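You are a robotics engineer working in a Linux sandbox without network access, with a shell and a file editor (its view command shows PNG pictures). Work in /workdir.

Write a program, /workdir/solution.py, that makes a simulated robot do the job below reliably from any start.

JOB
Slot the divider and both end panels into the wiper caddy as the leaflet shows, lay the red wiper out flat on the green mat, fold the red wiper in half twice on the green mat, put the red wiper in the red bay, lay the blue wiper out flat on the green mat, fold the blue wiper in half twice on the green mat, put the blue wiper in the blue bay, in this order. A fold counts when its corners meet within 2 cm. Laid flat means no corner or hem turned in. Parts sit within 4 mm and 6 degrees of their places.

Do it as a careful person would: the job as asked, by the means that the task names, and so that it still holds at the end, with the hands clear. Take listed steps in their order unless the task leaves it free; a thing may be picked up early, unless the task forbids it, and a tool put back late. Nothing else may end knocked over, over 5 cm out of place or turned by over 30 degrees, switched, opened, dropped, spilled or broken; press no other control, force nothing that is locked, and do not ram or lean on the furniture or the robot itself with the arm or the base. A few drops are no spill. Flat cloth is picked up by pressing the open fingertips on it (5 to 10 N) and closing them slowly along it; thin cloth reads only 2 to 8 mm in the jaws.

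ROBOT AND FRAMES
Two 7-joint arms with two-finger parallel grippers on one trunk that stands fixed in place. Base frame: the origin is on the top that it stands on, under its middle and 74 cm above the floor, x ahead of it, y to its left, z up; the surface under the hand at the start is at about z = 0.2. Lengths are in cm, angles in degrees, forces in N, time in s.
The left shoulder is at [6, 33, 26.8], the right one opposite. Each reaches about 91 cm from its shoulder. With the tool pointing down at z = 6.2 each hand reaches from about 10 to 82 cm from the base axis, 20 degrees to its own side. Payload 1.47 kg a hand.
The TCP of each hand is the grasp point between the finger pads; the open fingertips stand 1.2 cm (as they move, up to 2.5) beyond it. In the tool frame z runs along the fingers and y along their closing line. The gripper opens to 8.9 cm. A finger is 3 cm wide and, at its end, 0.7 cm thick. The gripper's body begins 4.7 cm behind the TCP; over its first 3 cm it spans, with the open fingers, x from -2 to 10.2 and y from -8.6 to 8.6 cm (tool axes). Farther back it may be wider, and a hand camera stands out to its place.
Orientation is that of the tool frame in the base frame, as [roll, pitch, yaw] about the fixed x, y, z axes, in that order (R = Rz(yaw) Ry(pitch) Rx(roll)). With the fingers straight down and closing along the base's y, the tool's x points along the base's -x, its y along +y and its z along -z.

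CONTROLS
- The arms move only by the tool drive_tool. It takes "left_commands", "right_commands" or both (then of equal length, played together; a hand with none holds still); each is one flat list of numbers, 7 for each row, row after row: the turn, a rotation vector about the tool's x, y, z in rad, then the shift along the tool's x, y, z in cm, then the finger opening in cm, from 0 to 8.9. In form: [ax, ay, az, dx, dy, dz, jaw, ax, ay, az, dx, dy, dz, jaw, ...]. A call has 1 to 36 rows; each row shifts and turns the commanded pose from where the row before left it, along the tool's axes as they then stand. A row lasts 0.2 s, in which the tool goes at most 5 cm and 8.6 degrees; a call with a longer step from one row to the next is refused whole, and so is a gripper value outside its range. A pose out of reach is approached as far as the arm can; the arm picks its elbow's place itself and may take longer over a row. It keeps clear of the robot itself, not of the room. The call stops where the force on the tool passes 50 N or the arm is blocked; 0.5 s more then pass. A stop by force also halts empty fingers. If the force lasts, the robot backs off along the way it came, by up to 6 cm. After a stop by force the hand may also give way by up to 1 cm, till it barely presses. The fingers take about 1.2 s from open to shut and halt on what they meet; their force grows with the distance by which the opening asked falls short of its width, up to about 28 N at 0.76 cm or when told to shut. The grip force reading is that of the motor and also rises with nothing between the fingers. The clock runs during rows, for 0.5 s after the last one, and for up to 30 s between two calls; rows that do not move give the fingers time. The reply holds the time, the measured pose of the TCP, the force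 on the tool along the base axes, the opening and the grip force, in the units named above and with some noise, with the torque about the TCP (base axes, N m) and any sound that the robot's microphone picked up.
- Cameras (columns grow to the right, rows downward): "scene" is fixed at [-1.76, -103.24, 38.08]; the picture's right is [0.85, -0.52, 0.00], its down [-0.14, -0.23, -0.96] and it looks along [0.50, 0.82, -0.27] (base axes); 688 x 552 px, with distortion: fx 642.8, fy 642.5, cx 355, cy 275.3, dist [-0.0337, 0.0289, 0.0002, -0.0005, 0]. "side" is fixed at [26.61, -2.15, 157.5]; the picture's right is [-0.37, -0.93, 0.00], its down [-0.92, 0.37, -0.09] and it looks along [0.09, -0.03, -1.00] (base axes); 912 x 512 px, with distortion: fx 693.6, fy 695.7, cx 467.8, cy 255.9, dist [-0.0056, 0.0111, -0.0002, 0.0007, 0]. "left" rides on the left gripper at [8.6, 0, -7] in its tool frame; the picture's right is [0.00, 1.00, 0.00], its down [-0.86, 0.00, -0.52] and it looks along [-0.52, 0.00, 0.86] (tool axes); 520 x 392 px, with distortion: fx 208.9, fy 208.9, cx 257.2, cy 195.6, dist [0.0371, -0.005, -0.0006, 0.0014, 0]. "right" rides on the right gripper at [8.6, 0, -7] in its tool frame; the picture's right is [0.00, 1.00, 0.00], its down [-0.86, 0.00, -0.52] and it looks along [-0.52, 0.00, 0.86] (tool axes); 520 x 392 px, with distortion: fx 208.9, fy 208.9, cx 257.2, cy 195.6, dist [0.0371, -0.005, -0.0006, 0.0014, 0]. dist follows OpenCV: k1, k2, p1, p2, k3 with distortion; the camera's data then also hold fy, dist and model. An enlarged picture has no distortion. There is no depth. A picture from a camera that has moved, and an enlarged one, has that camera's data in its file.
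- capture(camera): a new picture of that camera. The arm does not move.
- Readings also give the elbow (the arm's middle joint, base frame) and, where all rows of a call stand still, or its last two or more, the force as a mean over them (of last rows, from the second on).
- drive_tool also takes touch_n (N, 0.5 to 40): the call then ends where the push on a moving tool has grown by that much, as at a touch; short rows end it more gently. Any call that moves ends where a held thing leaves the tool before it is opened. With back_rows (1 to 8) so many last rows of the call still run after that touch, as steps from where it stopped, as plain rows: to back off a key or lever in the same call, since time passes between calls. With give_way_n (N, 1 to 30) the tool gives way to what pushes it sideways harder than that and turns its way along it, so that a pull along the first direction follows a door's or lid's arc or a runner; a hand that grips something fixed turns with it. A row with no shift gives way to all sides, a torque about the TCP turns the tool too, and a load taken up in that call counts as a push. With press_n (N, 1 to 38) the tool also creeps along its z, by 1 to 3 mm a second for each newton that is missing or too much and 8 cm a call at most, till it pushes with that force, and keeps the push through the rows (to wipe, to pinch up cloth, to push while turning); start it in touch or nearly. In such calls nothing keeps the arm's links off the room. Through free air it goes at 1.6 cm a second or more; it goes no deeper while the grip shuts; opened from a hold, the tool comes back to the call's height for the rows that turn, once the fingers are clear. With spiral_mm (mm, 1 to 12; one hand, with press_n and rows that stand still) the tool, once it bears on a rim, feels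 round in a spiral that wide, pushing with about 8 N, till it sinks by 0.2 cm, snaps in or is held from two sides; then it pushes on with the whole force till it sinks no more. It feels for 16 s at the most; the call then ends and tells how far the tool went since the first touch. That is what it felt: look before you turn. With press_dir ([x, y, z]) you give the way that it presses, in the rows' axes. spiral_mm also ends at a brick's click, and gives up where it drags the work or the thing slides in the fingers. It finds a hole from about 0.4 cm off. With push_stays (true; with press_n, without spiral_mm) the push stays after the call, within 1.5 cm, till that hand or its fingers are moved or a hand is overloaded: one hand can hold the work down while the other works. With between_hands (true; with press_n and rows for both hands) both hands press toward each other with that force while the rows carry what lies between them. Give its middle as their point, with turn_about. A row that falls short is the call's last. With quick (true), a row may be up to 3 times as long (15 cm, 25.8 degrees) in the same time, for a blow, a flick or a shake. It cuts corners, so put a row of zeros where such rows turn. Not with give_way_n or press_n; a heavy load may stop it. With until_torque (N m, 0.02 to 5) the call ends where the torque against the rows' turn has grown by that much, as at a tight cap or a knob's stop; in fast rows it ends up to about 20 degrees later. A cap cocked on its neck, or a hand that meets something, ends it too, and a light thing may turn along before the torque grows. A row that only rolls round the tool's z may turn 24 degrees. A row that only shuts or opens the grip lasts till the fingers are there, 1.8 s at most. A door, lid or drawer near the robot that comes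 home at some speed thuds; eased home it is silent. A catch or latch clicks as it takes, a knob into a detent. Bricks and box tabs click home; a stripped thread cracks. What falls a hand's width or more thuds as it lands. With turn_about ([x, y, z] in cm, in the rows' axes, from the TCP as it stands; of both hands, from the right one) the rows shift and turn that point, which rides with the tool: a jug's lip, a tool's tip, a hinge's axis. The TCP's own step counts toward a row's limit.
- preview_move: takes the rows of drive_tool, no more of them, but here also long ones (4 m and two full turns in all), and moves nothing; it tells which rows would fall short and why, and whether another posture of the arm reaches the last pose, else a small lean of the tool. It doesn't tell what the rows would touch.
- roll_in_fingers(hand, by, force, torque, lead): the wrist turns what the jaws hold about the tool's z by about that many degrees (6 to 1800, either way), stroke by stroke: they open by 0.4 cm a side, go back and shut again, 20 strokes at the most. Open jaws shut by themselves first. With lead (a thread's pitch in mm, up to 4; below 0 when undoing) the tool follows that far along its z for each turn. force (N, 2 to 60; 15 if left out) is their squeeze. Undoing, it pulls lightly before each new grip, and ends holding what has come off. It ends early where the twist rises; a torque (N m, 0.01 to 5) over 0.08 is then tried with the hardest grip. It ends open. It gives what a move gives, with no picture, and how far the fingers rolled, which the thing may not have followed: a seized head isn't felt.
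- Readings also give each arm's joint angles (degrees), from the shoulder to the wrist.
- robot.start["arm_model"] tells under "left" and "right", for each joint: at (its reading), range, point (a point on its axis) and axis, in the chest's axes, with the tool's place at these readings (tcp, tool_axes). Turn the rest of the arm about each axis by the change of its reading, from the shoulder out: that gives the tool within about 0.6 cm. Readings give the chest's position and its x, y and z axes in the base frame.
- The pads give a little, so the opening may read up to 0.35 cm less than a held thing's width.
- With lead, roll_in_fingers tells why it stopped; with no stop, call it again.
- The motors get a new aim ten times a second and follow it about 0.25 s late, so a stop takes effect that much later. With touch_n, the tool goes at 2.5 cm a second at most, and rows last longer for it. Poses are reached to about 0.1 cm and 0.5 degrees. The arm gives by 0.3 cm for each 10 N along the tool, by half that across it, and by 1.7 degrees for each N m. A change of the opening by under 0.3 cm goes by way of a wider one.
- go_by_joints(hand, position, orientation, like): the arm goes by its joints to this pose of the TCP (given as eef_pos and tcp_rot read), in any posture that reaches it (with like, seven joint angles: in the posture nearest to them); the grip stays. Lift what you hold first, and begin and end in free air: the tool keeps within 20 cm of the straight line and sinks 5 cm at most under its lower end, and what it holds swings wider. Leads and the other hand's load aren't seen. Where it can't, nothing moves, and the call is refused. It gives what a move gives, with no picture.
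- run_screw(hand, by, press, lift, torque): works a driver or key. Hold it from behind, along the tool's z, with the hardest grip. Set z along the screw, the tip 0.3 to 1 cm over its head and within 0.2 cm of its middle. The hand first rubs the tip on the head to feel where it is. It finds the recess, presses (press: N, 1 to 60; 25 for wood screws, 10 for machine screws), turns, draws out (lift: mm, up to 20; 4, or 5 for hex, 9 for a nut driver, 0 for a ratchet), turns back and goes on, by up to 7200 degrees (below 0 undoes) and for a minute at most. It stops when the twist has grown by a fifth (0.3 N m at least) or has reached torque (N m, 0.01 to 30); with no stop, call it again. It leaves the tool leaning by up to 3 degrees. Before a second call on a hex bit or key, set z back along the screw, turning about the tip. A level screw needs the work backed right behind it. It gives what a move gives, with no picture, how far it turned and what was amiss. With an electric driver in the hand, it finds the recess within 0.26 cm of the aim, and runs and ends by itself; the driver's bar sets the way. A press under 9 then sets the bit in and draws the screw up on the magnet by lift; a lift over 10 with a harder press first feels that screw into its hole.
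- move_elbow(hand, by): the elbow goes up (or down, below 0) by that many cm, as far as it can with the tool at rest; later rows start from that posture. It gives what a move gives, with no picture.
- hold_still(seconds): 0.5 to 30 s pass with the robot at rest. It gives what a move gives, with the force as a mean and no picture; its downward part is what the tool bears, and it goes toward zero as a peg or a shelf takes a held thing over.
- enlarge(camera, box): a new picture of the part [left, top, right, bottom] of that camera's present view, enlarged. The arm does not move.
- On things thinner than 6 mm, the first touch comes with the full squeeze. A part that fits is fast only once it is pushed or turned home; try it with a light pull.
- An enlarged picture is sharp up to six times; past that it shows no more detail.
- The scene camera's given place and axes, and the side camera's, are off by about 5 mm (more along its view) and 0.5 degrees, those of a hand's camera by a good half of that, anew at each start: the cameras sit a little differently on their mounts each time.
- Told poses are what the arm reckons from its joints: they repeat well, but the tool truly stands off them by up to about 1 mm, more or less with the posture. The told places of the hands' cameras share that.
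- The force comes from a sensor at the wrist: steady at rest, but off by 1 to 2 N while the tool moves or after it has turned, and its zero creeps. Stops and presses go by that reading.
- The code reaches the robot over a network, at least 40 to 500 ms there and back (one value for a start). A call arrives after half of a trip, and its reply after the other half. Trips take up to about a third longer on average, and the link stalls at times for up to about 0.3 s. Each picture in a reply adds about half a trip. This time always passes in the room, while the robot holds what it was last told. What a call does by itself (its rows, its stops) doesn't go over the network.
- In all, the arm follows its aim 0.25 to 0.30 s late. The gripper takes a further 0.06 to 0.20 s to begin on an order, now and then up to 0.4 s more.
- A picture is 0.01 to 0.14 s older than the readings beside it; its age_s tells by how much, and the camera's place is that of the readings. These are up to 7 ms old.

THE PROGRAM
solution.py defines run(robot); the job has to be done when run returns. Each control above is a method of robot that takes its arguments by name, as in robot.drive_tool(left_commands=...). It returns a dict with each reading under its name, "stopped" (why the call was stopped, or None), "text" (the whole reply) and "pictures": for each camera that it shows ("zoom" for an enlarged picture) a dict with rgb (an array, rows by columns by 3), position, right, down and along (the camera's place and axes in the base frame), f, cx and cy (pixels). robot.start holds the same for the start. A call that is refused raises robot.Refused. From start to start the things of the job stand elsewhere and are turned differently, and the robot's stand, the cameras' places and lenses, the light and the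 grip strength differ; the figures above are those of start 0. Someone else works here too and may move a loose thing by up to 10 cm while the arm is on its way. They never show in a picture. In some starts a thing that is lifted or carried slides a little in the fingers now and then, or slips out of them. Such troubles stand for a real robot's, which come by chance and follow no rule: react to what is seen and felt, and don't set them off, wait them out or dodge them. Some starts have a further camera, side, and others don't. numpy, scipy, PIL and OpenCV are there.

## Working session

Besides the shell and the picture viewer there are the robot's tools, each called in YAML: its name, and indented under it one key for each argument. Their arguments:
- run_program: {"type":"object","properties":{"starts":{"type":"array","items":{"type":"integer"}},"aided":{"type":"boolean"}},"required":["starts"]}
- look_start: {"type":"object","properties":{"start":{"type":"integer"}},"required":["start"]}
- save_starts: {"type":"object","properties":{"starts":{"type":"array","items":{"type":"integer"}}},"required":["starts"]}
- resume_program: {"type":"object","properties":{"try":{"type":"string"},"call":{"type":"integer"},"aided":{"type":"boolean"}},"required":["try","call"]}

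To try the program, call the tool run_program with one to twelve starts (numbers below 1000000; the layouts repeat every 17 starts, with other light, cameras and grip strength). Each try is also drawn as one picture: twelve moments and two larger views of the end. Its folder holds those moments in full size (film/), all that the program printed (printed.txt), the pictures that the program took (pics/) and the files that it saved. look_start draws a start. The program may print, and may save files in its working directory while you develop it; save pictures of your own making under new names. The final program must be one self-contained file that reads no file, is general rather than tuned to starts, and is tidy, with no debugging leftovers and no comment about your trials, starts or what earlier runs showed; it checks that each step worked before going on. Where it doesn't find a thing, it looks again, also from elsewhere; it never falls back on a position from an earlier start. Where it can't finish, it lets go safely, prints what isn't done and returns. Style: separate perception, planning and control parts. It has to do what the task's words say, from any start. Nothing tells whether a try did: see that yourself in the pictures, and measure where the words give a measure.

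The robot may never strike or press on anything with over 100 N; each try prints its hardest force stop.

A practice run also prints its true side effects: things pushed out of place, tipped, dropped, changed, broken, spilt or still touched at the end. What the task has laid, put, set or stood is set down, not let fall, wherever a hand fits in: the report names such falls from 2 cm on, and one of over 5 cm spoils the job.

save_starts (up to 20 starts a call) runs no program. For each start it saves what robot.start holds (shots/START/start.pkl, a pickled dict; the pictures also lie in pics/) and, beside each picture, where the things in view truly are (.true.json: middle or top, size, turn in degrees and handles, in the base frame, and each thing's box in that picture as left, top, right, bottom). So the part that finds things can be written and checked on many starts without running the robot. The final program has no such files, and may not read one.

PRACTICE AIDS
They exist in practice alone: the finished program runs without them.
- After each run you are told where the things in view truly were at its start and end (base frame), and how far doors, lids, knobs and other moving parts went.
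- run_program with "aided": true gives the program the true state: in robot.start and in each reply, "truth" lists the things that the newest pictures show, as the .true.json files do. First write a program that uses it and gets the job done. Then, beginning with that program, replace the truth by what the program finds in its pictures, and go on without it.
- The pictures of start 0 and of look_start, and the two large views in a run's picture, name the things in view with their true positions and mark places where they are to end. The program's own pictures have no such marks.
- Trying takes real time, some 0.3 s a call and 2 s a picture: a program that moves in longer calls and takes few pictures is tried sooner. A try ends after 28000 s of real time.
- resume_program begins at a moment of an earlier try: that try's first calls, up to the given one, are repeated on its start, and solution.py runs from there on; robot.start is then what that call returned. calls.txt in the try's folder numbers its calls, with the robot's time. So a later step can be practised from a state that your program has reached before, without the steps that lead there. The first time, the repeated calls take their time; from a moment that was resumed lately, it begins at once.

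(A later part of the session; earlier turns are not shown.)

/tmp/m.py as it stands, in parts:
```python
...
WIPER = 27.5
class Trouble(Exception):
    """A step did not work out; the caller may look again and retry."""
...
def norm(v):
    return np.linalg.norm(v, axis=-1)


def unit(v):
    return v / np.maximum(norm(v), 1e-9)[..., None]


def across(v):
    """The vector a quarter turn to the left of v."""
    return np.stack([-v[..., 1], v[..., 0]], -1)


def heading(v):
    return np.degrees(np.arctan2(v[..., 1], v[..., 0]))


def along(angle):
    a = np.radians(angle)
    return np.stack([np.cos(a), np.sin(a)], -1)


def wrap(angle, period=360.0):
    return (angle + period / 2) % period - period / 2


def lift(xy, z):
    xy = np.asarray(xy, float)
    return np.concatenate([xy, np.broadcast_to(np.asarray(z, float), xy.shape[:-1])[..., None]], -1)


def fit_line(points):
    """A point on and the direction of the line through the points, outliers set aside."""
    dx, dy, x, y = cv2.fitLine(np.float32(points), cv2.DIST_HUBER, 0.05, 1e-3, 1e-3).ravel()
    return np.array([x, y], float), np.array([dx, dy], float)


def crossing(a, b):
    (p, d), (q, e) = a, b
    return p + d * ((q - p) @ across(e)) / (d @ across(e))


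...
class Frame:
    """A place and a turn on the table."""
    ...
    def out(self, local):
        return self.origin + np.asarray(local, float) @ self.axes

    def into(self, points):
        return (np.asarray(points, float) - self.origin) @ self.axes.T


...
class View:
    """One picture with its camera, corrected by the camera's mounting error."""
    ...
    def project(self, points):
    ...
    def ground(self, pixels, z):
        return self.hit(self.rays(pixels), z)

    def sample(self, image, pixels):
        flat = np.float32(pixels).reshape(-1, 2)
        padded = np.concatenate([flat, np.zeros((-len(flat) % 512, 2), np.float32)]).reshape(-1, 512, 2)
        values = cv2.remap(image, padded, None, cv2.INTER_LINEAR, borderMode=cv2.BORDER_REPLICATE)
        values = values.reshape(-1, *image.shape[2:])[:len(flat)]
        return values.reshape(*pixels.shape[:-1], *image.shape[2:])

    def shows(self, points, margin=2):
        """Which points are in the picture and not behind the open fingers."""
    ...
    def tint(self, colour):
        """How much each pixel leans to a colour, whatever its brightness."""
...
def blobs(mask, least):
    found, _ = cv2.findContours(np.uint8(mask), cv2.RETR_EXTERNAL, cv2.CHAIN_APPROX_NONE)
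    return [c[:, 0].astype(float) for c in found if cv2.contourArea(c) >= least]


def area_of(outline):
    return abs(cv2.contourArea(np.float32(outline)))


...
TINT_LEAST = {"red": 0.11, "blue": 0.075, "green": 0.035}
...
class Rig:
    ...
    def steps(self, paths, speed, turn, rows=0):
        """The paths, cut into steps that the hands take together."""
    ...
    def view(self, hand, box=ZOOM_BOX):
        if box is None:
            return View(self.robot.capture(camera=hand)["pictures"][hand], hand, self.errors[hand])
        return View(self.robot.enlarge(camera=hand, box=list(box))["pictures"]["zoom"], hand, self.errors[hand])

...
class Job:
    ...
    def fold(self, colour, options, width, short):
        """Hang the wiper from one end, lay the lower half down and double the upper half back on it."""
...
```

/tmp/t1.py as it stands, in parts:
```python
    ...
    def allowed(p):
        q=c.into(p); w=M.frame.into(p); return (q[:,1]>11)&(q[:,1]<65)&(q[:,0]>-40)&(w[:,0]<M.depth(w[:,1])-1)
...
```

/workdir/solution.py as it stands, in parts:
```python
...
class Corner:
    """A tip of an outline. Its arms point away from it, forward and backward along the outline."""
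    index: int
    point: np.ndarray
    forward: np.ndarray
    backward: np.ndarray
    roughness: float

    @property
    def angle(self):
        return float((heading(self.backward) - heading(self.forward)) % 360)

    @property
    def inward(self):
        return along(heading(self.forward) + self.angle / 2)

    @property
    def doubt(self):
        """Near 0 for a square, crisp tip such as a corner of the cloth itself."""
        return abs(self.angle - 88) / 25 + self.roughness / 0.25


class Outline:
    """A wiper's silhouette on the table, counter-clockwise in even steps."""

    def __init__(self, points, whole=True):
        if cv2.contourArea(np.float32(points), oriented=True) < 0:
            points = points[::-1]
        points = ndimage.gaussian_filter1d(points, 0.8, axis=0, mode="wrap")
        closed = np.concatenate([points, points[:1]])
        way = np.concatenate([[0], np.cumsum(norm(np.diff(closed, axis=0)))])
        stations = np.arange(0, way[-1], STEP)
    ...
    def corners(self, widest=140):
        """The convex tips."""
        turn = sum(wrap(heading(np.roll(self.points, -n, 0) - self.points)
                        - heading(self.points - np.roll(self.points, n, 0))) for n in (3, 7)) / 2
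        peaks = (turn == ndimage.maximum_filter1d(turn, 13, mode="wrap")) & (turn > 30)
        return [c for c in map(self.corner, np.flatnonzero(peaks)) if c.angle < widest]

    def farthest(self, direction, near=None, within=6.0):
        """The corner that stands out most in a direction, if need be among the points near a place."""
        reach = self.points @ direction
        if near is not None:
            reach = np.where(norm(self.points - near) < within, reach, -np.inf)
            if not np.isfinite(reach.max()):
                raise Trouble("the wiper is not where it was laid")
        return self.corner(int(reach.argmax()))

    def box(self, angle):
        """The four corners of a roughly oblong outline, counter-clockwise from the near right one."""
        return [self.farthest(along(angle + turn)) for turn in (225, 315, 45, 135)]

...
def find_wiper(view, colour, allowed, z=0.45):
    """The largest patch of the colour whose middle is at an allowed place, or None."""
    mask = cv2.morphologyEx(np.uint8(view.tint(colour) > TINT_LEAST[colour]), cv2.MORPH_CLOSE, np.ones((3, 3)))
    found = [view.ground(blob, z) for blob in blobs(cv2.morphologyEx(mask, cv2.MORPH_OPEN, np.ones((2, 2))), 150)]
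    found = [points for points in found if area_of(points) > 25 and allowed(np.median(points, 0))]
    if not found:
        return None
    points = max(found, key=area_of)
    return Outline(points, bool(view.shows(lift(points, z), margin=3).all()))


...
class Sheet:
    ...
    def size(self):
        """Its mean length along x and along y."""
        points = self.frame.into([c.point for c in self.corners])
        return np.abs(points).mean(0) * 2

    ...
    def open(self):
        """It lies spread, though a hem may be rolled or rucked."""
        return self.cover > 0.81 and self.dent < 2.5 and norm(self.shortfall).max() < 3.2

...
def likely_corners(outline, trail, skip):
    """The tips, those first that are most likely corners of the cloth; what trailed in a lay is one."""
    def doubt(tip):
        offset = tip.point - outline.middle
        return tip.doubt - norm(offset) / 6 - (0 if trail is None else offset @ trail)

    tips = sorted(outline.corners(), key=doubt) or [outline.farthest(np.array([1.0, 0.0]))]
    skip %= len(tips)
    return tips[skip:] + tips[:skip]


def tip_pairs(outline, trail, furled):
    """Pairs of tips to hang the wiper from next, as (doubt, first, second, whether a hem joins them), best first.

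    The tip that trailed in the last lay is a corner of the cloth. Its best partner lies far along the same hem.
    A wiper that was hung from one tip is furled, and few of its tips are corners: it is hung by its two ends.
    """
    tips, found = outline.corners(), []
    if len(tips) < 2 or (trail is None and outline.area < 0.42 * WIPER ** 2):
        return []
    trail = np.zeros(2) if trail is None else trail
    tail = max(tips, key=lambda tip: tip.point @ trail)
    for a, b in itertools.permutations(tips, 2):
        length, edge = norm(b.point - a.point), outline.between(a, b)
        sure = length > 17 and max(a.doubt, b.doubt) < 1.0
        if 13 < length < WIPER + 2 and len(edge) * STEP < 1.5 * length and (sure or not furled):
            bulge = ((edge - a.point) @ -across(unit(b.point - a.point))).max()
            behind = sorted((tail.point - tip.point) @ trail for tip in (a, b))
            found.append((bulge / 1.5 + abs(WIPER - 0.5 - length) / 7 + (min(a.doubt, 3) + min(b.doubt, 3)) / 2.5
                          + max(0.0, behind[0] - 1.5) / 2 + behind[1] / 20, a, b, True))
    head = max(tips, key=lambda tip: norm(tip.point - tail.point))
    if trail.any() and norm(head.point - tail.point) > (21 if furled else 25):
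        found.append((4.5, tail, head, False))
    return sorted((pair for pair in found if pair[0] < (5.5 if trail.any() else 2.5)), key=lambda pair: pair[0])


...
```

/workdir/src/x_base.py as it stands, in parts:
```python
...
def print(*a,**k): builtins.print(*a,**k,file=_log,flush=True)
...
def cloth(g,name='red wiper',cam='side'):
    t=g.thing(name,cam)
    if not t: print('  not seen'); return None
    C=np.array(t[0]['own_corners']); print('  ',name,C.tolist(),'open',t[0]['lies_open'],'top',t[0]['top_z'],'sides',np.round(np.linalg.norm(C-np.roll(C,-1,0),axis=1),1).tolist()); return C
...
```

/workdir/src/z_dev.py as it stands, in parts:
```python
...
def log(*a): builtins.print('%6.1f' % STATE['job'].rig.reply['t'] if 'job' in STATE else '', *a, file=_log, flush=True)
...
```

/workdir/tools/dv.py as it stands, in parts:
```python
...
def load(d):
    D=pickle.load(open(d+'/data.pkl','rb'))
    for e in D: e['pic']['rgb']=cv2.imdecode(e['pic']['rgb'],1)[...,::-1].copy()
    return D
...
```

```bash
cd /workdir && cp -r src old/src_030 && cat > src/d_cloth.py <<'E'


# ---------------------------------------------------------------- perception: wipers

STEP = 0.25
CLOTH_TOP = 0.45


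def patch(middle, u, along_span, across_span, step=0.15):
    """A grid of points round a place, with its rows along a direction."""
    a, b = np.meshgrid(np.arange(*along_span, step), np.arange(*across_span, step), indexing="ij")
    return middle + a[..., None] * u + b[..., None] * across(u)


class Surface:
    """The shading of a wiper in a picture. It shows rucks, and where one layer ends on another."""

    def __init__(self, view, border):
        scale = view.focal[0] / view.eye[2]
        mask = cv2.fillPoly(np.zeros(view.rgb.shape[:2], np.uint8), [np.int32(border)], 1)
        self.view, self.shade = view, np.log(view.rgb.sum(-1) + 30)
        self.depth = np.float32(ndimage.distance_transform_edt(mask) / scale)
        self.edges = ndimage.gaussian_gradient_magnitude(self.shade, max(1.0, 0.12 * scale)) * scale
        self.grain = float(np.percentile(self.edges[mask > 0], 25))

    def at(self, image, xy):
        return self.view.sample(image, self.view.project(lift(xy, CLOTH_TOP)))

    def clutter(self, xy):
        """How strong the edges among these points are, above the grain: near 0 on one smooth layer."""
        edges = self.at(self.edges, xy)[self.at(self.depth, xy) > 0.45]
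        return max(0.0, float(np.percentile(edges, 96)) - 3 * self.grain) if edges.size > 5 else 1.0

    def seams(self, corner, u, inward, span, depth):
        """How far inward from a corner the edges of upper layers run, along the side that leaves it by u."""
        t, d = np.arange(*span, 0.1)[:, None, None], np.arange(-0.3, depth + 0.3, 0.05)[:, None]
        slopes = np.linspace(-0.24, 0.24, 9)[:, None, None, None]
        points = corner + t * u + (d + slopes * (t - span[0])) * inward
        dark = 2.2 ** 2 * ndimage.gaussian_filter1d(self.at(self.shade, points), 2.2, order=2)
        line = np.percentile(np.where(self.at(self.depth, points) > 0.3, dark, 0.0), 35, axis=1).max(0)
        return d[(line == ndimage.maximum_filter1d(line, 13)) & (line > 0.012), 0]


@dataclass
class Corner:
    """A tip of an outline. Its arms point away from it, forward and backward along the outline."""
    index: int
    point: np.ndarray
    forward: np.ndarray
    backward: np.ndarray
    roughness: float
    clutter: float

    @property
    def angle(self):
        return float((heading(self.backward) - heading(self.forward)) % 360)

    @property
    def inward(self):
        return along(heading(self.forward) + self.angle / 2)

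    @property
    def doubt(self):
        """Near 0 for a square, crisp and smooth tip such as a corner of the cloth itself."""
        return max((self.angle - 93) / 13, (80 - self.angle) / 60, 0.0) + min(self.roughness, 0.6) + min(self.clutter, 0.8)


class Outline:
    """A wiper's silhouette on the table, counter-clockwise in even steps."""

    def __init__(self, view, border):
        points = view.ground(border, CLOTH_TOP)
        if cv2.contourArea(np.float32(points), oriented=True) < 0:
            points = points[::-1]
        points = ndimage.gaussian_filter1d(points, 0.8, axis=0, mode="wrap")
        closed = np.concatenate([points, points[:1]])
        way = np.concatenate([[0], np.cumsum(norm(np.diff(closed, axis=0)))])
        stations = np.arange(0, way[-1], STEP)
        self.points = np.stack([np.interp(stations, way, closed[:, k]) for k in (0, 1)], -1)
        self.middle, self.cover = (points.min(0) + points.max(0)) / 2, area_of(points) / WIPER ** 2
        self.whole = bool(view.shows(lift(points, CLOTH_TOP), margin=3).all())
        self.surface = Surface(view, border)

    def stretch(self, start, end):
        return self.points[np.arange(start, end + 1) % len(self.points)]

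    def between(self, a, b):
        return self.stretch(a.index, a.index + (b.index - a.index) % len(self.points))

    def corner(self, index, arm=3.0):
        n, tip = int(arm / STEP), self.points[index]
        arms = self.stretch(index + 2, index + n), self.stretch(index - n, index - 2)
        lines = [fit_line(points) for points in arms]
        lines = [(p, d * np.sign((p - tip) @ d)) for p, d in lines]
        roughness = max(np.abs((points - p) @ across(d)).max() for points, (p, d) in zip(arms, lines))
        point = crossing(*lines) if abs(lines[0][1] @ across(lines[1][1])) > 0.2 else tip
        blunt = norm(point - tip)
        return Corner(index, point if blunt < 0.5 else tip, lines[0][1], lines[1][1],
                      roughness + max(0.0, min(blunt, 1.5) - 0.25),
                      self.surface.clutter(patch(tip, lines[0][1], (-2.2, 2.2), (-2.2, 2.2))))

    def corners(self, widest=140):
        """The convex tips."""
        turn = sum(wrap(heading(np.roll(self.points, -n, 0) - self.points)
                        - heading(self.points - np.roll(self.points, n, 0))) for n in (3, 7)) / 2
        peaks = (turn == ndimage.maximum_filter1d(turn, 13, mode="wrap")) & (turn > 30)
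        return [c for c in map(self.corner, np.flatnonzero(peaks)) if c.angle < widest]

    def farthest(self, direction, near=None, within=6.0):
        """The corner that stands out most in a direction, if need be among the points near a place."""
        reach = self.points @ direction
        if near is not None:
            reach = np.where(norm(self.points - near) < within, reach, -np.inf)
            if not np.isfinite(reach.max()):
                raise Trouble("the wiper is not where it was laid")
        return self.corner(int(reach.argmax()))

    def box(self, angle):
        """The four corners of a roughly oblong outline, counter-clockwise from the near right one."""
        return [self.farthest(along(angle + turn)) for turn in (225, 315, 45, 135)]

    def turn(self):
        return float(wrap(cv2.minAreaRect(np.float32(self.points))[2], 90))


def find_wiper(view, colour, allowed):
    """The largest patch of the colour whose middle is at an allowed place, or None."""
    mask = cv2.morphologyEx(np.uint8(view.tint(colour) > TINT_LEAST[colour]), cv2.MORPH_CLOSE, np.ones((3, 3)))
    found = [(border, view.ground(border, CLOTH_TOP))
             for border in blobs(cv2.morphologyEx(mask, cv2.MORPH_OPEN, np.ones((2, 2))), 150)]
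    found = [(area_of(points), border) for border, points in found if area_of(points) > 25 and allowed(np.median(points, 0))]
    return Outline(view, max(found, key=lambda item: item[0])[1]) if found else None


@dataclass
class Sheet:
    """An outline read as a wiper lying open. Side k (right, far, left, near) follows corner k."""
    corners: list
    frame: Frame
    cover: float
    shortfall: float
    dents: np.ndarray
    rucks: np.ndarray

    @property
    def points(self):
        return np.array([corner.point for corner in self.corners])

    @property
    def size(self):
        """Its mean length along x and along y."""
        return np.abs(self.frame.into(self.points)).mean(0) * 2

    @property
    def fault(self):
        """How far a corner or a side is from where a flat square has it, at the worst."""
        return max(self.shortfall, float(self.dents.max()), 22 * (1 - self.cover))

    @property
    def open(self):
        """It lies spread, though a hem may be rolled or rucked."""
        return self.cover > 0.81 and self.dents.max() < 2.6 and self.shortfall < 3.2


def read_sheet(outline):
    corners = outline.box(outline.turn())
    points = np.array([c.point for c in corners])
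    square = np.array([[-1, -1], [1, -1], [1, 1], [-1, 1]]) * WIPER / 2
    frame = Frame(points.mean(0), float(np.mean(wrap(heading(points - points.mean(0)) - heading(square)))))
    dents, rucks = [], []
    for a, b in zip(corners, corners[1:] + corners[:1]):
        u = unit(b.point - a.point)
        dents.append(np.abs((outline.between(a, b) - a.point) @ across(u)).max())
        rucks.append(outline.surface.clutter(patch((a.point + b.point) / 2, u, (-8.0, 8.0), (-1.0, 4.0))))
    return Sheet(corners, frame, outline.cover, float(norm(frame.out(square) - points).max()), np.array(dents), np.array(rucks))


def likely_corners(outline, trail, skip):
    """The tips, those first that are most likely corners of the cloth; what trailed in a lay is one."""
    def doubt(tip):
        offset = tip.point - outline.middle
        return tip.doubt - norm(offset) / 4 - (0 if trail is None else offset @ trail)

    tips = sorted(outline.corners(), key=doubt) or [outline.farthest(np.array([1.0, 0.0]))]
    skip %= len(tips)
    return tips[skip:] + tips[:skip]


def tip_pairs(outline, trail, hung_from):
    """Pairs of tips to hang the wiper from next, as (doubt, first, second, whether a hem joins them), best first.

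    The tip that trailed in the last lay is a corner of the cloth. A wiper that hung from one tip is furled,
    so it is next hung from its two ends; then a hem joins the trailing tip to either of these.
    """
    tips, found = outline.corners(), []
    if len(tips) < 2 or (trail is None and outline.cover < 0.42):
        return []
    trail = np.zeros(2) if trail is None else trail
    tail = max(tips, key=lambda tip: tip.point @ trail - tip.doubt / 2)
    furled = hung_from == "tip" and outline.cover < 0.5
    for a, b in itertools.permutations(tips, 2):
        length, edge = norm(b.point - a.point), outline.between(a, b)
        sure = length > 17 and max(a.doubt, b.doubt) < 0.4
        if 13 < length < WIPER + 2 and len(edge) * STEP < 1.5 * length and (sure or not furled):
            bulge = ((edge - a.point) @ -across(unit(b.point - a.point))).max()
            behind = sorted((tail.point - tip.point) @ trail for tip in (a, b))
            found.append((bulge / 1.5 + abs(WIPER - 0.5 - length) / 7 + (min(a.doubt, 3) + min(b.doubt, 3)) / 1.8
                          + max(0.0, behind[0] - 1.5) / 2 + behind[1] / 20, a, b, True))
    for side in (1, -1) if hung_from == "ends" else ():
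        end = max(tips, key=lambda tip: side * tip.point @ across(trail) - tip.doubt)
        if norm(end.point - tail.point) > 12 and (tail.point - end.point) @ trail > 4:
            found.append((0.6 + end.doubt / 2, *(tail, end)[::side], True))
    head = max(tips, key=lambda tip: norm(tip.point - tail.point) - tip.doubt / 2)
    if hung_from == "tip" and norm(head.point - tail.point) > 21:
        found.append((4.0, tail, head, False))
    return sorted((pair for pair in found if pair[0] < (4.5 if trail.any() else 2.5)), key=lambda pair: pair[0])


@dataclass
class Stack:
    """Where the layers of a folded wiper end at one corner: the lowest, the outermost and the uppermost."""
    lowest: np.ndarray
    outer: np.ndarray
    upper: np.ndarray

    @property
    def spread(self):
        return max(norm(a - b) for a, b in itertools.combinations((self.lowest, self.outer, self.upper), 2))


def read_stack(outline, landed, frame):
    """The stack over a corner that landed at a known place; the frame's x leads from that end to the fold."""
    ways = frame.axes * [[1], [-np.sign(frame.into(landed)[1])]]
    near = (outline.points[norm(outline.points - landed) < 5.5] - landed) @ ways.T
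    if len(near) < 12:
        raise Trouble("the wiper is not where it was laid")
    edges = np.array([np.percentile(near[near[:, 1 - k] < np.percentile(near[:, 1 - k], 20) + 3.5, k], 20) for k in (0, 1)])
    outer = landed + edges @ ways
    inset = [outline.surface.seams(outer, ways[1], ways[0], (1.8, 5.5), 3.8)]
    start = 0.8 + inset[0].min(initial=9.0) % 9.0
    inset.append(outline.surface.seams(outer, ways[0], ways[1], (start, start + 3.0), 2.4))
    return Stack(landed, outer, outer + np.array([found[0] if len(found) else 0.0 for found in inset]) @ ways)
E
cat src/[a-d]_*.py > /tmp/m2.py
cat > tools/so.py <<'E'
# outlines of stored states, with the present perception
import sys; sys.path[:0]=['/workdir/tools','/tmp']
import pickle,numpy as np,cv2,re
def outline(m,s):
    e=s['e']; pic=dict(e['pic']); pic['rgb']=cv2.imdecode(pic['rgb'],1)[...,::-1].copy() if pic['rgb'].ndim<3 else pic['rgb']
    v=m.View(pic,e['hand'],e['err']); c=np.median(e['outline'],0)
    return m.find_wiper(v,e.get('colour','red'),lambda xy:m.norm(xy-c)<10)
E
cat > /tmp/q18.py <<'E'
import sys; sys.path[:0]=['/workdir/tools']
from states import *
import m2,so
S=pickle.load(open('/tmp/S.pkl','rb'))
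for s in S:
    if s['run'][:3]!='029' or not s['act']: continue
    if s['act'][0] in 'HS' and s['o'].area>.81*756:
        o=so.outline(m2,s); h=m2.read_sheet(o); tr=s['e'].get('trail')
        if h.fault>.9: print(s['run'][9:],s['n'],s['act'][0],'held',None if tr is None else (1 if tr[0]<0 else 3),'size',h.size.round(1),'dent',h.dents.round(1),'ruck',h.rucks.round(2),f'fault {h.fault:.1f} grain {o.surface.grain:.3f}')
E
python /tmp/q18.py
```

```text
0 23 H held 3 size [25.1 26.6] dent [1.1 0.6 0.6 1.3] ruck [0.   0.   0.   0.12] fault 2.7 grain 0.037
0 41 H held 3 size [26.8 26.8] dent [1.  0.3 0.7 1.6] ruck [0.   0.   0.   0.76] fault 1.6 grain 0.039
1 45 H held 3 size [21.9 25.4] dent [0.4 1.2 2.2 2.5] ruck [0.   0.   0.65 0.41] fault 5.1 grain 0.052
1 47 H held 1 size [23.3 25.5] dent [0.3 1.6 1.1 0.8] ruck [0.   0.46 0.01 0.02] fault 3.2 grain 0.047
1 49 H held 3 size [26.3 25.8] dent [1.5 0.4 0.6 0.9] ruck [0.   0.   0.   0.55] fault 2.0 grain 0.043
1 51 H held 1 size [23.7 26.6] dent [0.6 1.5 1.3 0.4] ruck [0.   0.58 0.01 0.01] fault 2.5 grain 0.044
1 55 H held 3 size [25.5 26.7] dent [0.4 0.3 1.  0.9] ruck [0.   0.   0.01 0.26] fault 1.9 grain 0.045
1 58 S held 3 size [27.3 26.7] dent [0.7 0.7 0.5 0.5] ruck [0.   0.   0.02 0.02] fault 1.0 grain 0.044
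1 60 H held 1 size [23.8 27.4] dent [0.5 1.3 0.3 0.4] ruck [0.   0.37 0.   0.  ] fault 2.5 grain 0.042
2 24 H held 3 size [25.1 26.6] dent [0.7 0.5 1.5 1.3] ruck [0.   0.01 0.02 0.29] fault 3.0 grain 0.039
2 27 S held 3 size [26.9 27.2] dent [0.2 0.3 1.  0.3] ruck [0.   0.   0.01 0.01] fault 1.1 grain 0.037
2 32 H held 1 size [24.4 28.3] dent [0.5 0.6 0.6 0.2] ruck [0.   0.08 0.01 0.  ] fault 2.6 grain 0.043
3 32 H held 1 size [24.6 26.7] dent [0.9 1.6 1.7 0.5] ruck [0.   0.53 0.01 0.  ] fault 3.1 grain 0.042
3 44 H held 3 size [25.4 26.3] dent [2.3 0.4 0.4 1. ] ruck [0.01 0.   0.   0.05] fault 2.5 grain 0.041
4 44 H held 1 size [23.6 27.1] dent [0.7 0.7 0.7 0.3] ruck [0.   0.13 0.03 0.03] fault 3.3 grain 0.044
5 36 H held 1 size [25.  25.5] dent [0.2 0.3 2.9 0.5] ruck [0.   0.48 0.01 0.  ] fault 2.9 grain 0.049
5 38 H held 3 size [23.3 27.6] dent [0.5 0.8 0.4 2.4] ruck [0.   0.03 0.   0.1 ] fault 2.6 grain 0.049
5 41 S held 3 size [26.9 25.8] dent [0.3 0.7 2.6 0.4] ruck [0.   0.05 0.   0.  ] fault 2.6 grain 0.046
5 43 H held 1 size [23.6 26.3] dent [0.4 1.7 2.5 0.5] ruck [0.   0.71 0.01 0.  ] fault 3.1 grain 0.049
5 45 H held 3 size [25.  27.3] dent [0.5 0.7 0.1 1.2] ruck [0.   0.02 0.   0.35] fault 2.4 grain 0.049
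5 47 S held 3 size [26.9 27.2] dent [0.6 0.4 0.2 0.3] ruck [0.01 0.03 0.   0.01] fault 0.9 grain 0.038
5 51 H held 1 size [24.4 27.4] dent [0.8 1.5 0.2 0.2] ruck [0.   1.18 0.01 0.  ] fault 3.0 grain 0.036
6 30 H held 1 size [22.7 25.2] dent [0.7 2.9 0.7 1.1] ruck [0.69 0.23 0.   0.  ] fault 4.0 grain 0.043
6 43 H held 1 size [21.2 26.7] dent [0.9 1.9 0.6 1.3] ruck [0.   0.74 0.11 0.  ] fault 4.9 grain 0.047
6 45 H held 3 size [23.3 26.8] dent [1.2 1.2 1.4 0.9] ruck [0.   0.   0.01 0.16] fault 3.3 grain 0.040
6 47 S held 3 size [25.8 26.8] dent [0.7 0.9 0.8 1.3] ruck [0.   0.   0.02 0.22] fault 1.6 grain 0.042
6 49 H held 1 size [24.3 27. ] dent [0.5 2.2 1.  0.3] ruck [0.   0.11 0.01 0.  ] fault 2.2 grain 0.042
6 52 S held 1 size [27.2 26.5] dent [0.3 0.8 0.9 2.5] ruck [0.   0.   0.   0.53] fault 2.5 grain 0.039
6 54 S held 1 size [27.5 26.9] dent [0.3 0.4 0.8 1.3] ruck [0.   0.   0.02 0.09] fault 1.3 grain 0.039
9 24 H held 3 size [25.6 26.8] dent [0.7 0.4 0.6 1.1] ruck [0.   0.   0.   0.13] fault 2.0 grain 0.059
9 27 S held 3 size [27.1 26.5] dent [0.5 0.4 0.4 0.2] ruck [0.02 0.02 0.01 0.  ] fault 1.0 grain 0.063
9 29 S held 3 size [27.5 26.6] dent [0.6 0.4 0.2 0.2] ruck [0.01 0.03 0.   0.  ] fault 1.0 grain 0.057
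9 32 S held 3 size [27.4 26.5] dent [0.6 0.4 0.3 0.2] ruck [0.   0.02 0.   0.  ] fault 1.2 grain 0.056
9 37 S held 3 size [26.8 27. ] dent [0.5 0.3 0.4 0.2] ruck [0.02 0.03 0.   0.  ] fault 1.0 grain 0.058
9 49 H held 1 size [24.3 27.9] dent [0.3 0.3 0.5 0.3] ruck [0.   0.04 0.   0.  ] fault 2.3 grain 0.057
14 30 H held 1 size [23.6 27. ] dent [1.4 2.2 0.9 0.4] ruck [0.02 0.36 0.02 0.  ] fault 2.9 grain 0.039
14 33 S held 1 size [26.8 27.3] dent [0.4 1.1 0.2 0.2] ruck [0.01 0.01 0.   0.  ] fault 1.3 grain 0.034
14 36 S held 1 size [26.9 27.3] dent [0.4 0.9 0.2 0.3] ruck [0.   0.01 0.01 0.  ] fault 1.1 grain 0.037
14 39 S held 1 size [27.  27.3] dent [0.3 1.  0.2 0.4] ruck [0.01 0.01 0.   0.  ] fault 1.1 grain 0.036
14 41 H held 3 size [24.  27.5] dent [0.6 1.3 0.2 1.4] ruck [0.  0.  0.  0.3] fault 2.7 grain 0.038
16 23 H held 3 size [23.3 27.4] dent [0.6 0.4 1.  0.5] ruck [0.   0.01 0.   0.07] fault 3.6 grain 0.050
16 26 S held 3 size [27.6 27.1] dent [0.3 1.5 0.3 0.2] ruck [0.   0.03 0.   0.  ] fault 1.5 grain 0.045
16 28 S held 3 size [27.7 27.3] dent [0.2 1.2 0.1 0.4] ruck [0.   0.03 0.   0.  ] fault 1.2 grain 0.048
16 48 H held 3 size [23.7 27.9] dent [0.7 0.3 0.4 0.9] ruck [0.   0.01 0.02 0.01] fault 2.6 grain 0.044
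16 58 H held 1 size [24.  27.6] dent [0.3 0.5 0.4 0.5] ruck [0.   0.41 0.   0.  ] fault 2.5 grain 0.051
16 60 S held 1 size [26.9 27.4] dent [0.5 0.5 0.3 1.2] ruck [0.   0.02 0.   0.  ] fault 1.2 grain 0.046
16 63 S held 1 size [27.1 27.4] dent [0.2 0.3 0.3 1.4] ruck [0.06 0.   0.   0.01] fault 1.4 grain 0.054
16 67 H held 3 size [25.4 26. ] dent [0.4 0.2 2.4 1. ] ruck [0.   0.01 0.   0.09] fault 2.4 grain 0.041
16 69 H held 1 size [24.2 28. ] dent [0.4 0.5 0.5 0.2] ruck [0.   0.11 0.   0.  ] fault 2.4 grain 0.050
```

```bash
cd /workdir && wc -l src/*.py && cat src/a_head.py
```

```text
   136 src/a_head.py
   191 src/b_view.py
   190 src/c_things.py
   242 src/d_cloth.py
   411 src/e_plan.py
   243 src/f_rig.py
   407 src/g_job.py
   164 src/x_base.py
   103 src/z_dev.py
  2087 total
"""Assemble the wiper caddy, then flatten, fold and stow the red and the blue wiper.

Parts: geometry, perception (pictures to places), planning (places to poses),
control (poses to motion) and the job that ties them together. Units: cm, degrees, N.
"""
import contextlib
import itertools
from dataclasses import dataclass, field, replace

import cv2
import numpy as np
from scipy import ndimage, optimize
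from scipy.spatial.transform import Rotation

# ---------------------------------------------------------------- robot and work pieces

HANDS = ("left", "right")
OTHER = {"left": "right", "right": "left"}
SIDE = {"left": 1, "right": -1}
SHOULDER = {"left": np.array([6.0, 33.0]), "right": np.array([6.0, -33.0])}
OPEN = 8.9
CAMERA_AT = np.array([8.6, 0.0, -7.0])
CAMERA_SLANT = 31.0

MAT_TOP = 0.2
CADDY_HALF = np.array([19.5, 9.3])
CADDY_FLOOR, CADDY_RIM = 0.6, 5.7
SLOT_PITCH = 17.8
BAY_AT = {"red": -8.9, "blue": 8.9}
LABEL_HALF = np.array([5.5, 6.5])
PANEL_HALF, FOOT_HALF = 8.9, np.array([7.5, 1.4])
PANEL_HEIGHT = {"divider": 5.0, "end panel": 8.5}
LEAFLET_SLOPE, LEAFLET_TOP, LEAFLET_SPAN = 0.58, 27.5, (-45.0, 2.5)
WIPER = 27.5


class Trouble(Exception):
    """A step did not work out; the caller may look again and retry."""


# ---------------------------------------------------------------- geometry

DOWN = Rotation.from_euler("xyz", [180, 0, 180], degrees=True)


def norm(v):
    return np.linalg.norm(v, axis=-1)


def unit(v):
    return v / np.maximum(norm(v), 1e-9)[..., None]


def across(v):
    """The vector a quarter turn to the left of v."""
    return np.stack([-v[..., 1], v[..., 0]], -1)


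def heading(v):
    return np.degrees(np.arctan2(v[..., 1], v[..., 0]))


def along(angle):
    a = np.radians(angle)
    return np.stack([np.cos(a), np.sin(a)], -1)


def wrap(angle, period=360.0):
    return (angle + period / 2) % period - period / 2


def lift(xy, z):
    xy = np.asarray(xy, float)
    return np.concatenate([xy, np.broadcast_to(np.asarray(z, float), xy.shape[:-1])[..., None]], -1)


def fit_line(points):
    """A point on and the direction of the line through the points, outliers set aside."""
    dx, dy, x, y = cv2.fitLine(np.float32(points), cv2.DIST_HUBER, 0.05, 1e-3, 1e-3).ravel()
    return np.array([x, y], float), np.array([dx, dy], float)


def crossing(a, b):
    (p, d), (q, e) = a, b
    return p + d * ((q - p) @ across(e)) / (d @ across(e))


@dataclass
class Frame:
    """A place and a turn on the table."""
    origin: np.ndarray
    angle: float

    @property
    def axes(self):
        return np.array([along(self.angle), along(self.angle + 90)])

    def out(self, local):
        return self.origin + np.asarray(local, float) @ self.axes

    def into(self, points):
        return (np.asarray(points, float) - self.origin) @ self.axes.T


def pose(xy, z, yaw, jaw, tilt=(0.0, 0.0)):
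    """[x, y, z, yaw, tilt x, tilt y, jaw]. At yaw 0 the camera is on the hand's -x side and
    the jaws close along y; yaw is not wrapped, so that it tells how the wrist is wound."""
    return np.array([xy[0], xy[1], z, yaw, tilt[0], tilt[1], jaw], float)


def leaning(direction, angle):
    """The tilt that takes the wrist toward a direction."""
    return across(np.asarray(direction, float)) * angle


def attitude(p):
    return (Rotation.from_rotvec([p[4], p[5], 0], degrees=True)
            * Rotation.from_euler("z", p[3], degrees=True) * DOWN)


def pose_from(position, rotation, like):
    """The pose of a measured tool, with the winding and the jaw of a known pose."""
    finger = rotation.apply([0, 0, 1.0])
    axis = np.cross([0, 0, -1.0], finger)
    tilt = unit(axis) * np.degrees(np.arctan2(norm(axis), -finger[2]))
    x = (Rotation.from_rotvec(tilt, degrees=True).inv() * rotation * DOWN.inv()).apply([1.0, 0, 0])
    return pose(position, position[2], like[3] + wrap(heading(x) - like[3]), like[6], tilt)


def moved(p, xy=(0.0, 0.0), dz=0.0, z=None, jaw=None):
    q = p.copy()
    q[:2] += xy
    q[2] = q[2] + dz if z is None else z
    if jaw is not None:
        q[6] = jaw
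    return q
```

```bash
cd /workdir && cat src/d_cloth.py
```

```text
# ---------------------------------------------------------------- perception: wipers

STEP = 0.25
CLOTH_TOP = 0.45


def patch(middle, u, along_span, across_span, step=0.15):
    """A grid of points round a place, with its rows along a direction."""
    a, b = np.meshgrid(np.arange(*along_span, step), np.arange(*across_span, step), indexing="ij")
    return middle + a[..., None] * u + b[..., None] * across(u)


class Surface:
    """The shading of a wiper in a picture. It shows rucks, and where one layer ends on another."""

    def __init__(self, view, border):
        scale = view.focal[0] / view.eye[2]
        mask = cv2.fillPoly(np.zeros(view.rgb.shape[:2], np.uint8), [np.int32(border)], 1)
        self.view, self.shade = view, np.log(view.rgb.sum(-1) + 30)
        self.depth = np.float32(ndimage.distance_transform_edt(mask) / scale)
        self.edges = ndimage.gaussian_gradient_magnitude(self.shade, max(1.0, 0.12 * scale)) * scale
        self.grain = float(np.percentile(self.edges[mask > 0], 25))

    def at(self, image, xy):
        return self.view.sample(image, self.view.project(lift(xy, CLOTH_TOP)))

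    def clutter(self, xy):
        """How strong the edges among these points are, above the grain: near 0 on one smooth layer."""
        edges = self.at(self.edges, xy)[self.at(self.depth, xy) > 0.45]
        return max(0.0, float(np.percentile(edges, 96)) - 3 * self.grain) if edges.size > 5 else 1.0

    def seams(self, corner, u, inward, span, depth):
        """How far inward from a corner the edges of upper layers run, along the side that leaves it by u."""
        t, d = np.arange(*span, 0.1)[:, None, None], np.arange(-0.3, depth + 0.3, 0.05)[:, None]
        slopes = np.linspace(-0.24, 0.24, 9)[:, None, None, None]
        points = corner + t * u + (d + slopes * (t - span[0])) * inward
        dark = 2.2 ** 2 * ndimage.gaussian_filter1d(self.at(self.shade, points), 2.2, order=2)
        line = np.percentile(np.where(self.at(self.depth, points) > 0.3, dark, 0.0), 35, axis=1).max(0)
        return d[(line == ndimage.maximum_filter1d(line, 13)) & (line > 0.012), 0]


@dataclass
class Corner:
    """A tip of an outline. Its arms point away from it, forward and backward along the outline."""
    index: int
    point: np.ndarray
    forward: np.ndarray
    backward: np.ndarray
    roughness: float
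    clutter: float

    @property
    def angle(self):
        return float((heading(self.backward) - heading(self.forward)) % 360)

    @property
    def inward(self):
        return along(heading(self.forward) + self.angle / 2)

    @property
    def doubt(self):
        """Near 0 for a square, crisp and smooth tip such as a corner of the cloth itself."""
        return max((self.angle - 93) / 13, (80 - self.angle) / 60, 0.0) + min(self.roughness, 0.6) + min(self.clutter, 0.8)


class Outline:
    """A wiper's silhouette on the table, counter-clockwise in even steps."""

    def __init__(self, view, border):
        points = view.ground(border, CLOTH_TOP)
        if cv2.contourArea(np.float32(points), oriented=True) < 0:
            points = points[::-1]
        points = ndimage.gaussian_filter1d(points, 0.8, axis=0, mode="wrap")
        closed = np.concatenate([points, points[:1]])
        way = np.concatenate([[0], np.cumsum(norm(np.diff(closed, axis=0)))])
        stations = np.arange(0, way[-1], STEP)
        self.points = np.stack([np.interp(stations, way, closed[:, k]) for k in (0, 1)], -1)
        self.middle, self.cover = (points.min(0) + points.max(0)) / 2, area_of(points) / WIPER ** 2
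        self.whole = bool(view.shows(lift(points, CLOTH_TOP), margin=3).all())
        self.surface = Surface(view, border)

    def stretch(self, start, end):
        return self.points[np.arange(start, end + 1) % len(self.points)]

    def between(self, a, b):
        return self.stretch(a.index, a.index + (b.index - a.index) % len(self.points))

    def corner(self, index, arm=3.0):
        n, tip = int(arm / STEP), self.points[index]
        arms = self.stretch(index + 2, index + n), self.stretch(index - n, index - 2)
        lines = [fit_line(points) for points in arms]
        lines = [(p, d * np.sign((p - tip) @ d)) for p, d in lines]
        roughness = max(np.abs((points - p) @ across(d)).max() for points, (p, d) in zip(arms, lines))
        point = crossing(*lines) if abs(lines[0][1] @ across(lines[1][1])) > 0.2 else tip
        blunt = norm(point - tip)
        return Corner(index, point if blunt < 0.5 else tip, lines[0][1], lines[1][1],
                      roughness + max(0.0, min(blunt, 1.5) - 0.25),
                      self.surface.clutter(patch(tip, lines[0][1], (-2.2, 2.2), (-2.2, 2.2))))

    def corners(self, widest=140):
        """The convex tips."""
        turn = sum(wrap(heading(np.roll(self.points, -n, 0) - self.points)
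                        - heading(self.points - np.roll(self.points, n, 0))) for n in (3, 7)) / 2
        peaks = (turn == ndimage.maximum_filter1d(turn, 13, mode="wrap")) & (turn > 30)
        return [c for c in map(self.corner, np.flatnonzero(peaks)) if c.angle < widest]

    def farthest(self, direction, near=None, within=6.0):
        """The corner that stands out most in a direction, if need be among the points near a place."""
        reach = self.points @ direction
        if near is not None:
            reach = np.where(norm(self.points - near) < within, reach, -np.inf)
            if not np.isfinite(reach.max()):
                raise Trouble("the wiper is not where it was laid")
        return self.corner(int(reach.argmax()))

    def box(self, angle):
        """The four corners of a roughly oblong outline, counter-clockwise from the near right one."""
        return [self.farthest(along(angle + turn)) for turn in (225, 315, 45, 135)]

    def turn(self):
        return float(wrap(cv2.minAreaRect(np.float32(self.points))[2], 90))


def find_wiper(view, colour, allowed):
    """The largest patch of the colour whose middle is at an allowed place, or None."""
    mask = cv2.morphologyEx(np.uint8(view.tint(colour) > TINT_LEAST[colour]), cv2.MORPH_CLOSE, np.ones((3, 3)))
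    found = [(border, view.ground(border, CLOTH_TOP))
             for border in blobs(cv2.morphologyEx(mask, cv2.MORPH_OPEN, np.ones((2, 2))), 150)]
    found = [(area_of(points), border) for border, points in found if area_of(points) > 25 and allowed(np.median(points, 0))]
    return Outline(view, max(found, key=lambda item: item[0])[1]) if found else None


@dataclass
class Sheet:
    """An outline read as a wiper lying open. Side k (right, far, left, near) follows corner k."""
    corners: list
    frame: Frame
    cover: float
    shortfall: float
    dents: np.ndarray
    rucks: np.ndarray

    @property
    def points(self):
        return np.array([corner.point for corner in self.corners])

    @property
    def size(self):
        """Its mean length along x and along y."""
        return np.abs(self.frame.into(self.points)).mean(0) * 2

    @property
    def fault(self):
        """How far a corner or a side is from where a flat square has it, at the worst."""
        return max(self.shortfall, float(self.dents.max()), 22 * (1 - self.cover))

    @property
    def open(self):
        """It lies spread, though a hem may be rolled or rucked."""
        return self.cover > 0.81 and self.dents.max() < 2.6 and self.shortfall < 3.2


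def read_sheet(outline):
    corners = outline.box(outline.turn())
    points = np.array([c.point for c in corners])
    square = np.array([[-1, -1], [1, -1], [1, 1], [-1, 1]]) * WIPER / 2
    frame = Frame(points.mean(0), float(np.mean(wrap(heading(points - points.mean(0)) - heading(square)))))
    dents, rucks = [], []
    for a, b in zip(corners, corners[1:] + corners[:1]):
        u = unit(b.point - a.point)
        dents.append(np.abs((outline.between(a, b) - a.point) @ across(u)).max())
        rucks.append(outline.surface.clutter(patch((a.point + b.point) / 2, u, (-8.0, 8.0), (-1.0, 4.0))))
    return Sheet(corners, frame, outline.cover, float(norm(frame.out(square) - points).max()), np.array(dents), np.array(rucks))


def likely_corners(outline, trail, skip):
    """The tips, those first that are most likely corners of the cloth; what trailed in a lay is one."""
    def doubt(tip):
        offset = tip.point - outline.middle
        return tip.doubt - norm(offset) / 4 - (0 if trail is None else offset @ trail)

    tips = sorted(outline.corners(), key=doubt) or [outline.farthest(np.array([1.0, 0.0]))]
    skip %= len(tips)
    return tips[skip:] + tips[:skip]


def tip_pairs(outline, trail, hung_from):
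    """Pairs of tips to hang the wiper from next, as (doubt, first, second, whether a hem joins them), best first.

    The tip that trailed in the last lay is a corner of the cloth. A wiper that hung from one tip is furled,
    so it is next hung from its two ends; then a hem joins the trailing tip to either of these.
    """
    tips, found = outline.corners(), []
    if len(tips) < 2 or (trail is None and outline.cover < 0.42):
        return []
    trail = np.zeros(2) if trail is None else trail
    tail = max(tips, key=lambda tip: tip.point @ trail - tip.doubt / 2)
    furled = hung_from == "tip" and outline.cover < 0.5
    for a, b in itertools.permutations(tips, 2):
        length, edge = norm(b.point - a.point), outline.between(a, b)
        sure = length > 17 and max(a.doubt, b.doubt) < 0.4
        if 13 < length < WIPER + 2 and len(edge) * STEP < 1.5 * length and (sure or not furled):
            bulge = ((edge - a.point) @ -across(unit(b.point - a.point))).max()
            behind = sorted((tail.point - tip.point) @ trail for tip in (a, b))
            found.append((bulge / 1.5 + abs(WIPER - 0.5 - length) / 7 + (min(a.doubt, 3) + min(b.doubt, 3)) / 1.8
                          + max(0.0, behind[0] - 1.5) / 2 + behind[1] / 20, a, b, True))
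    for side in (1, -1) if hung_from == "ends" else ():
        end = max(tips, key=lambda tip: side * tip.point @ across(trail) - tip.doubt)
        if norm(end.point - tail.point) > 12 and (tail.point - end.point) @ trail > 4:
            found.append((0.6 + end.doubt / 2, *(tail, end)[::side], True))
    head = max(tips, key=lambda tip: norm(tip.point - tail.point) - tip.doubt / 2)
    if hung_from == "tip" and norm(head.point - tail.point) > 21:
        found.append((4.0, tail, head, False))
    return sorted((pair for pair in found if pair[0] < (4.5 if trail.any() else 2.5)), key=lambda pair: pair[0])


@dataclass
class Stack:
    """Where the layers of a folded wiper end at one corner: the lowest, the outermost and the uppermost."""
    lowest: np.ndarray
    outer: np.ndarray
    upper: np.ndarray

    @property
    def spread(self):
        return max(norm(a - b) for a, b in itertools.combinations((self.lowest, self.outer, self.upper), 2))


def read_stack(outline, landed, frame):
    """The stack over a corner that landed at a known place; the frame's x leads from that end to the fold."""
    ways = frame.axes * [[1], [-np.sign(frame.into(landed)[1])]]
    near = (outline.points[norm(outline.points - landed) < 5.5] - landed) @ ways.T
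    if len(near) < 12:
        raise Trouble("the wiper is not where it was laid")
    edges = np.array([np.percentile(near[near[:, 1 - k] < np.percentile(near[:, 1 - k], 20) + 3.5, k], 20) for k in (0, 1)])
    outer = landed + edges @ ways
    inset = [outline.surface.seams(outer, ways[1], ways[0], (1.8, 5.5), 3.8)]
    start = 0.8 + inset[0].min(initial=9.0) % 9.0
    inset.append(outline.surface.seams(outer, ways[0], ways[1], (start, start + 3.0), 2.4))
    return Stack(landed, outer, outer + np.array([found[0] if len(found) else 0.0 for found in inset]) @ ways)
```

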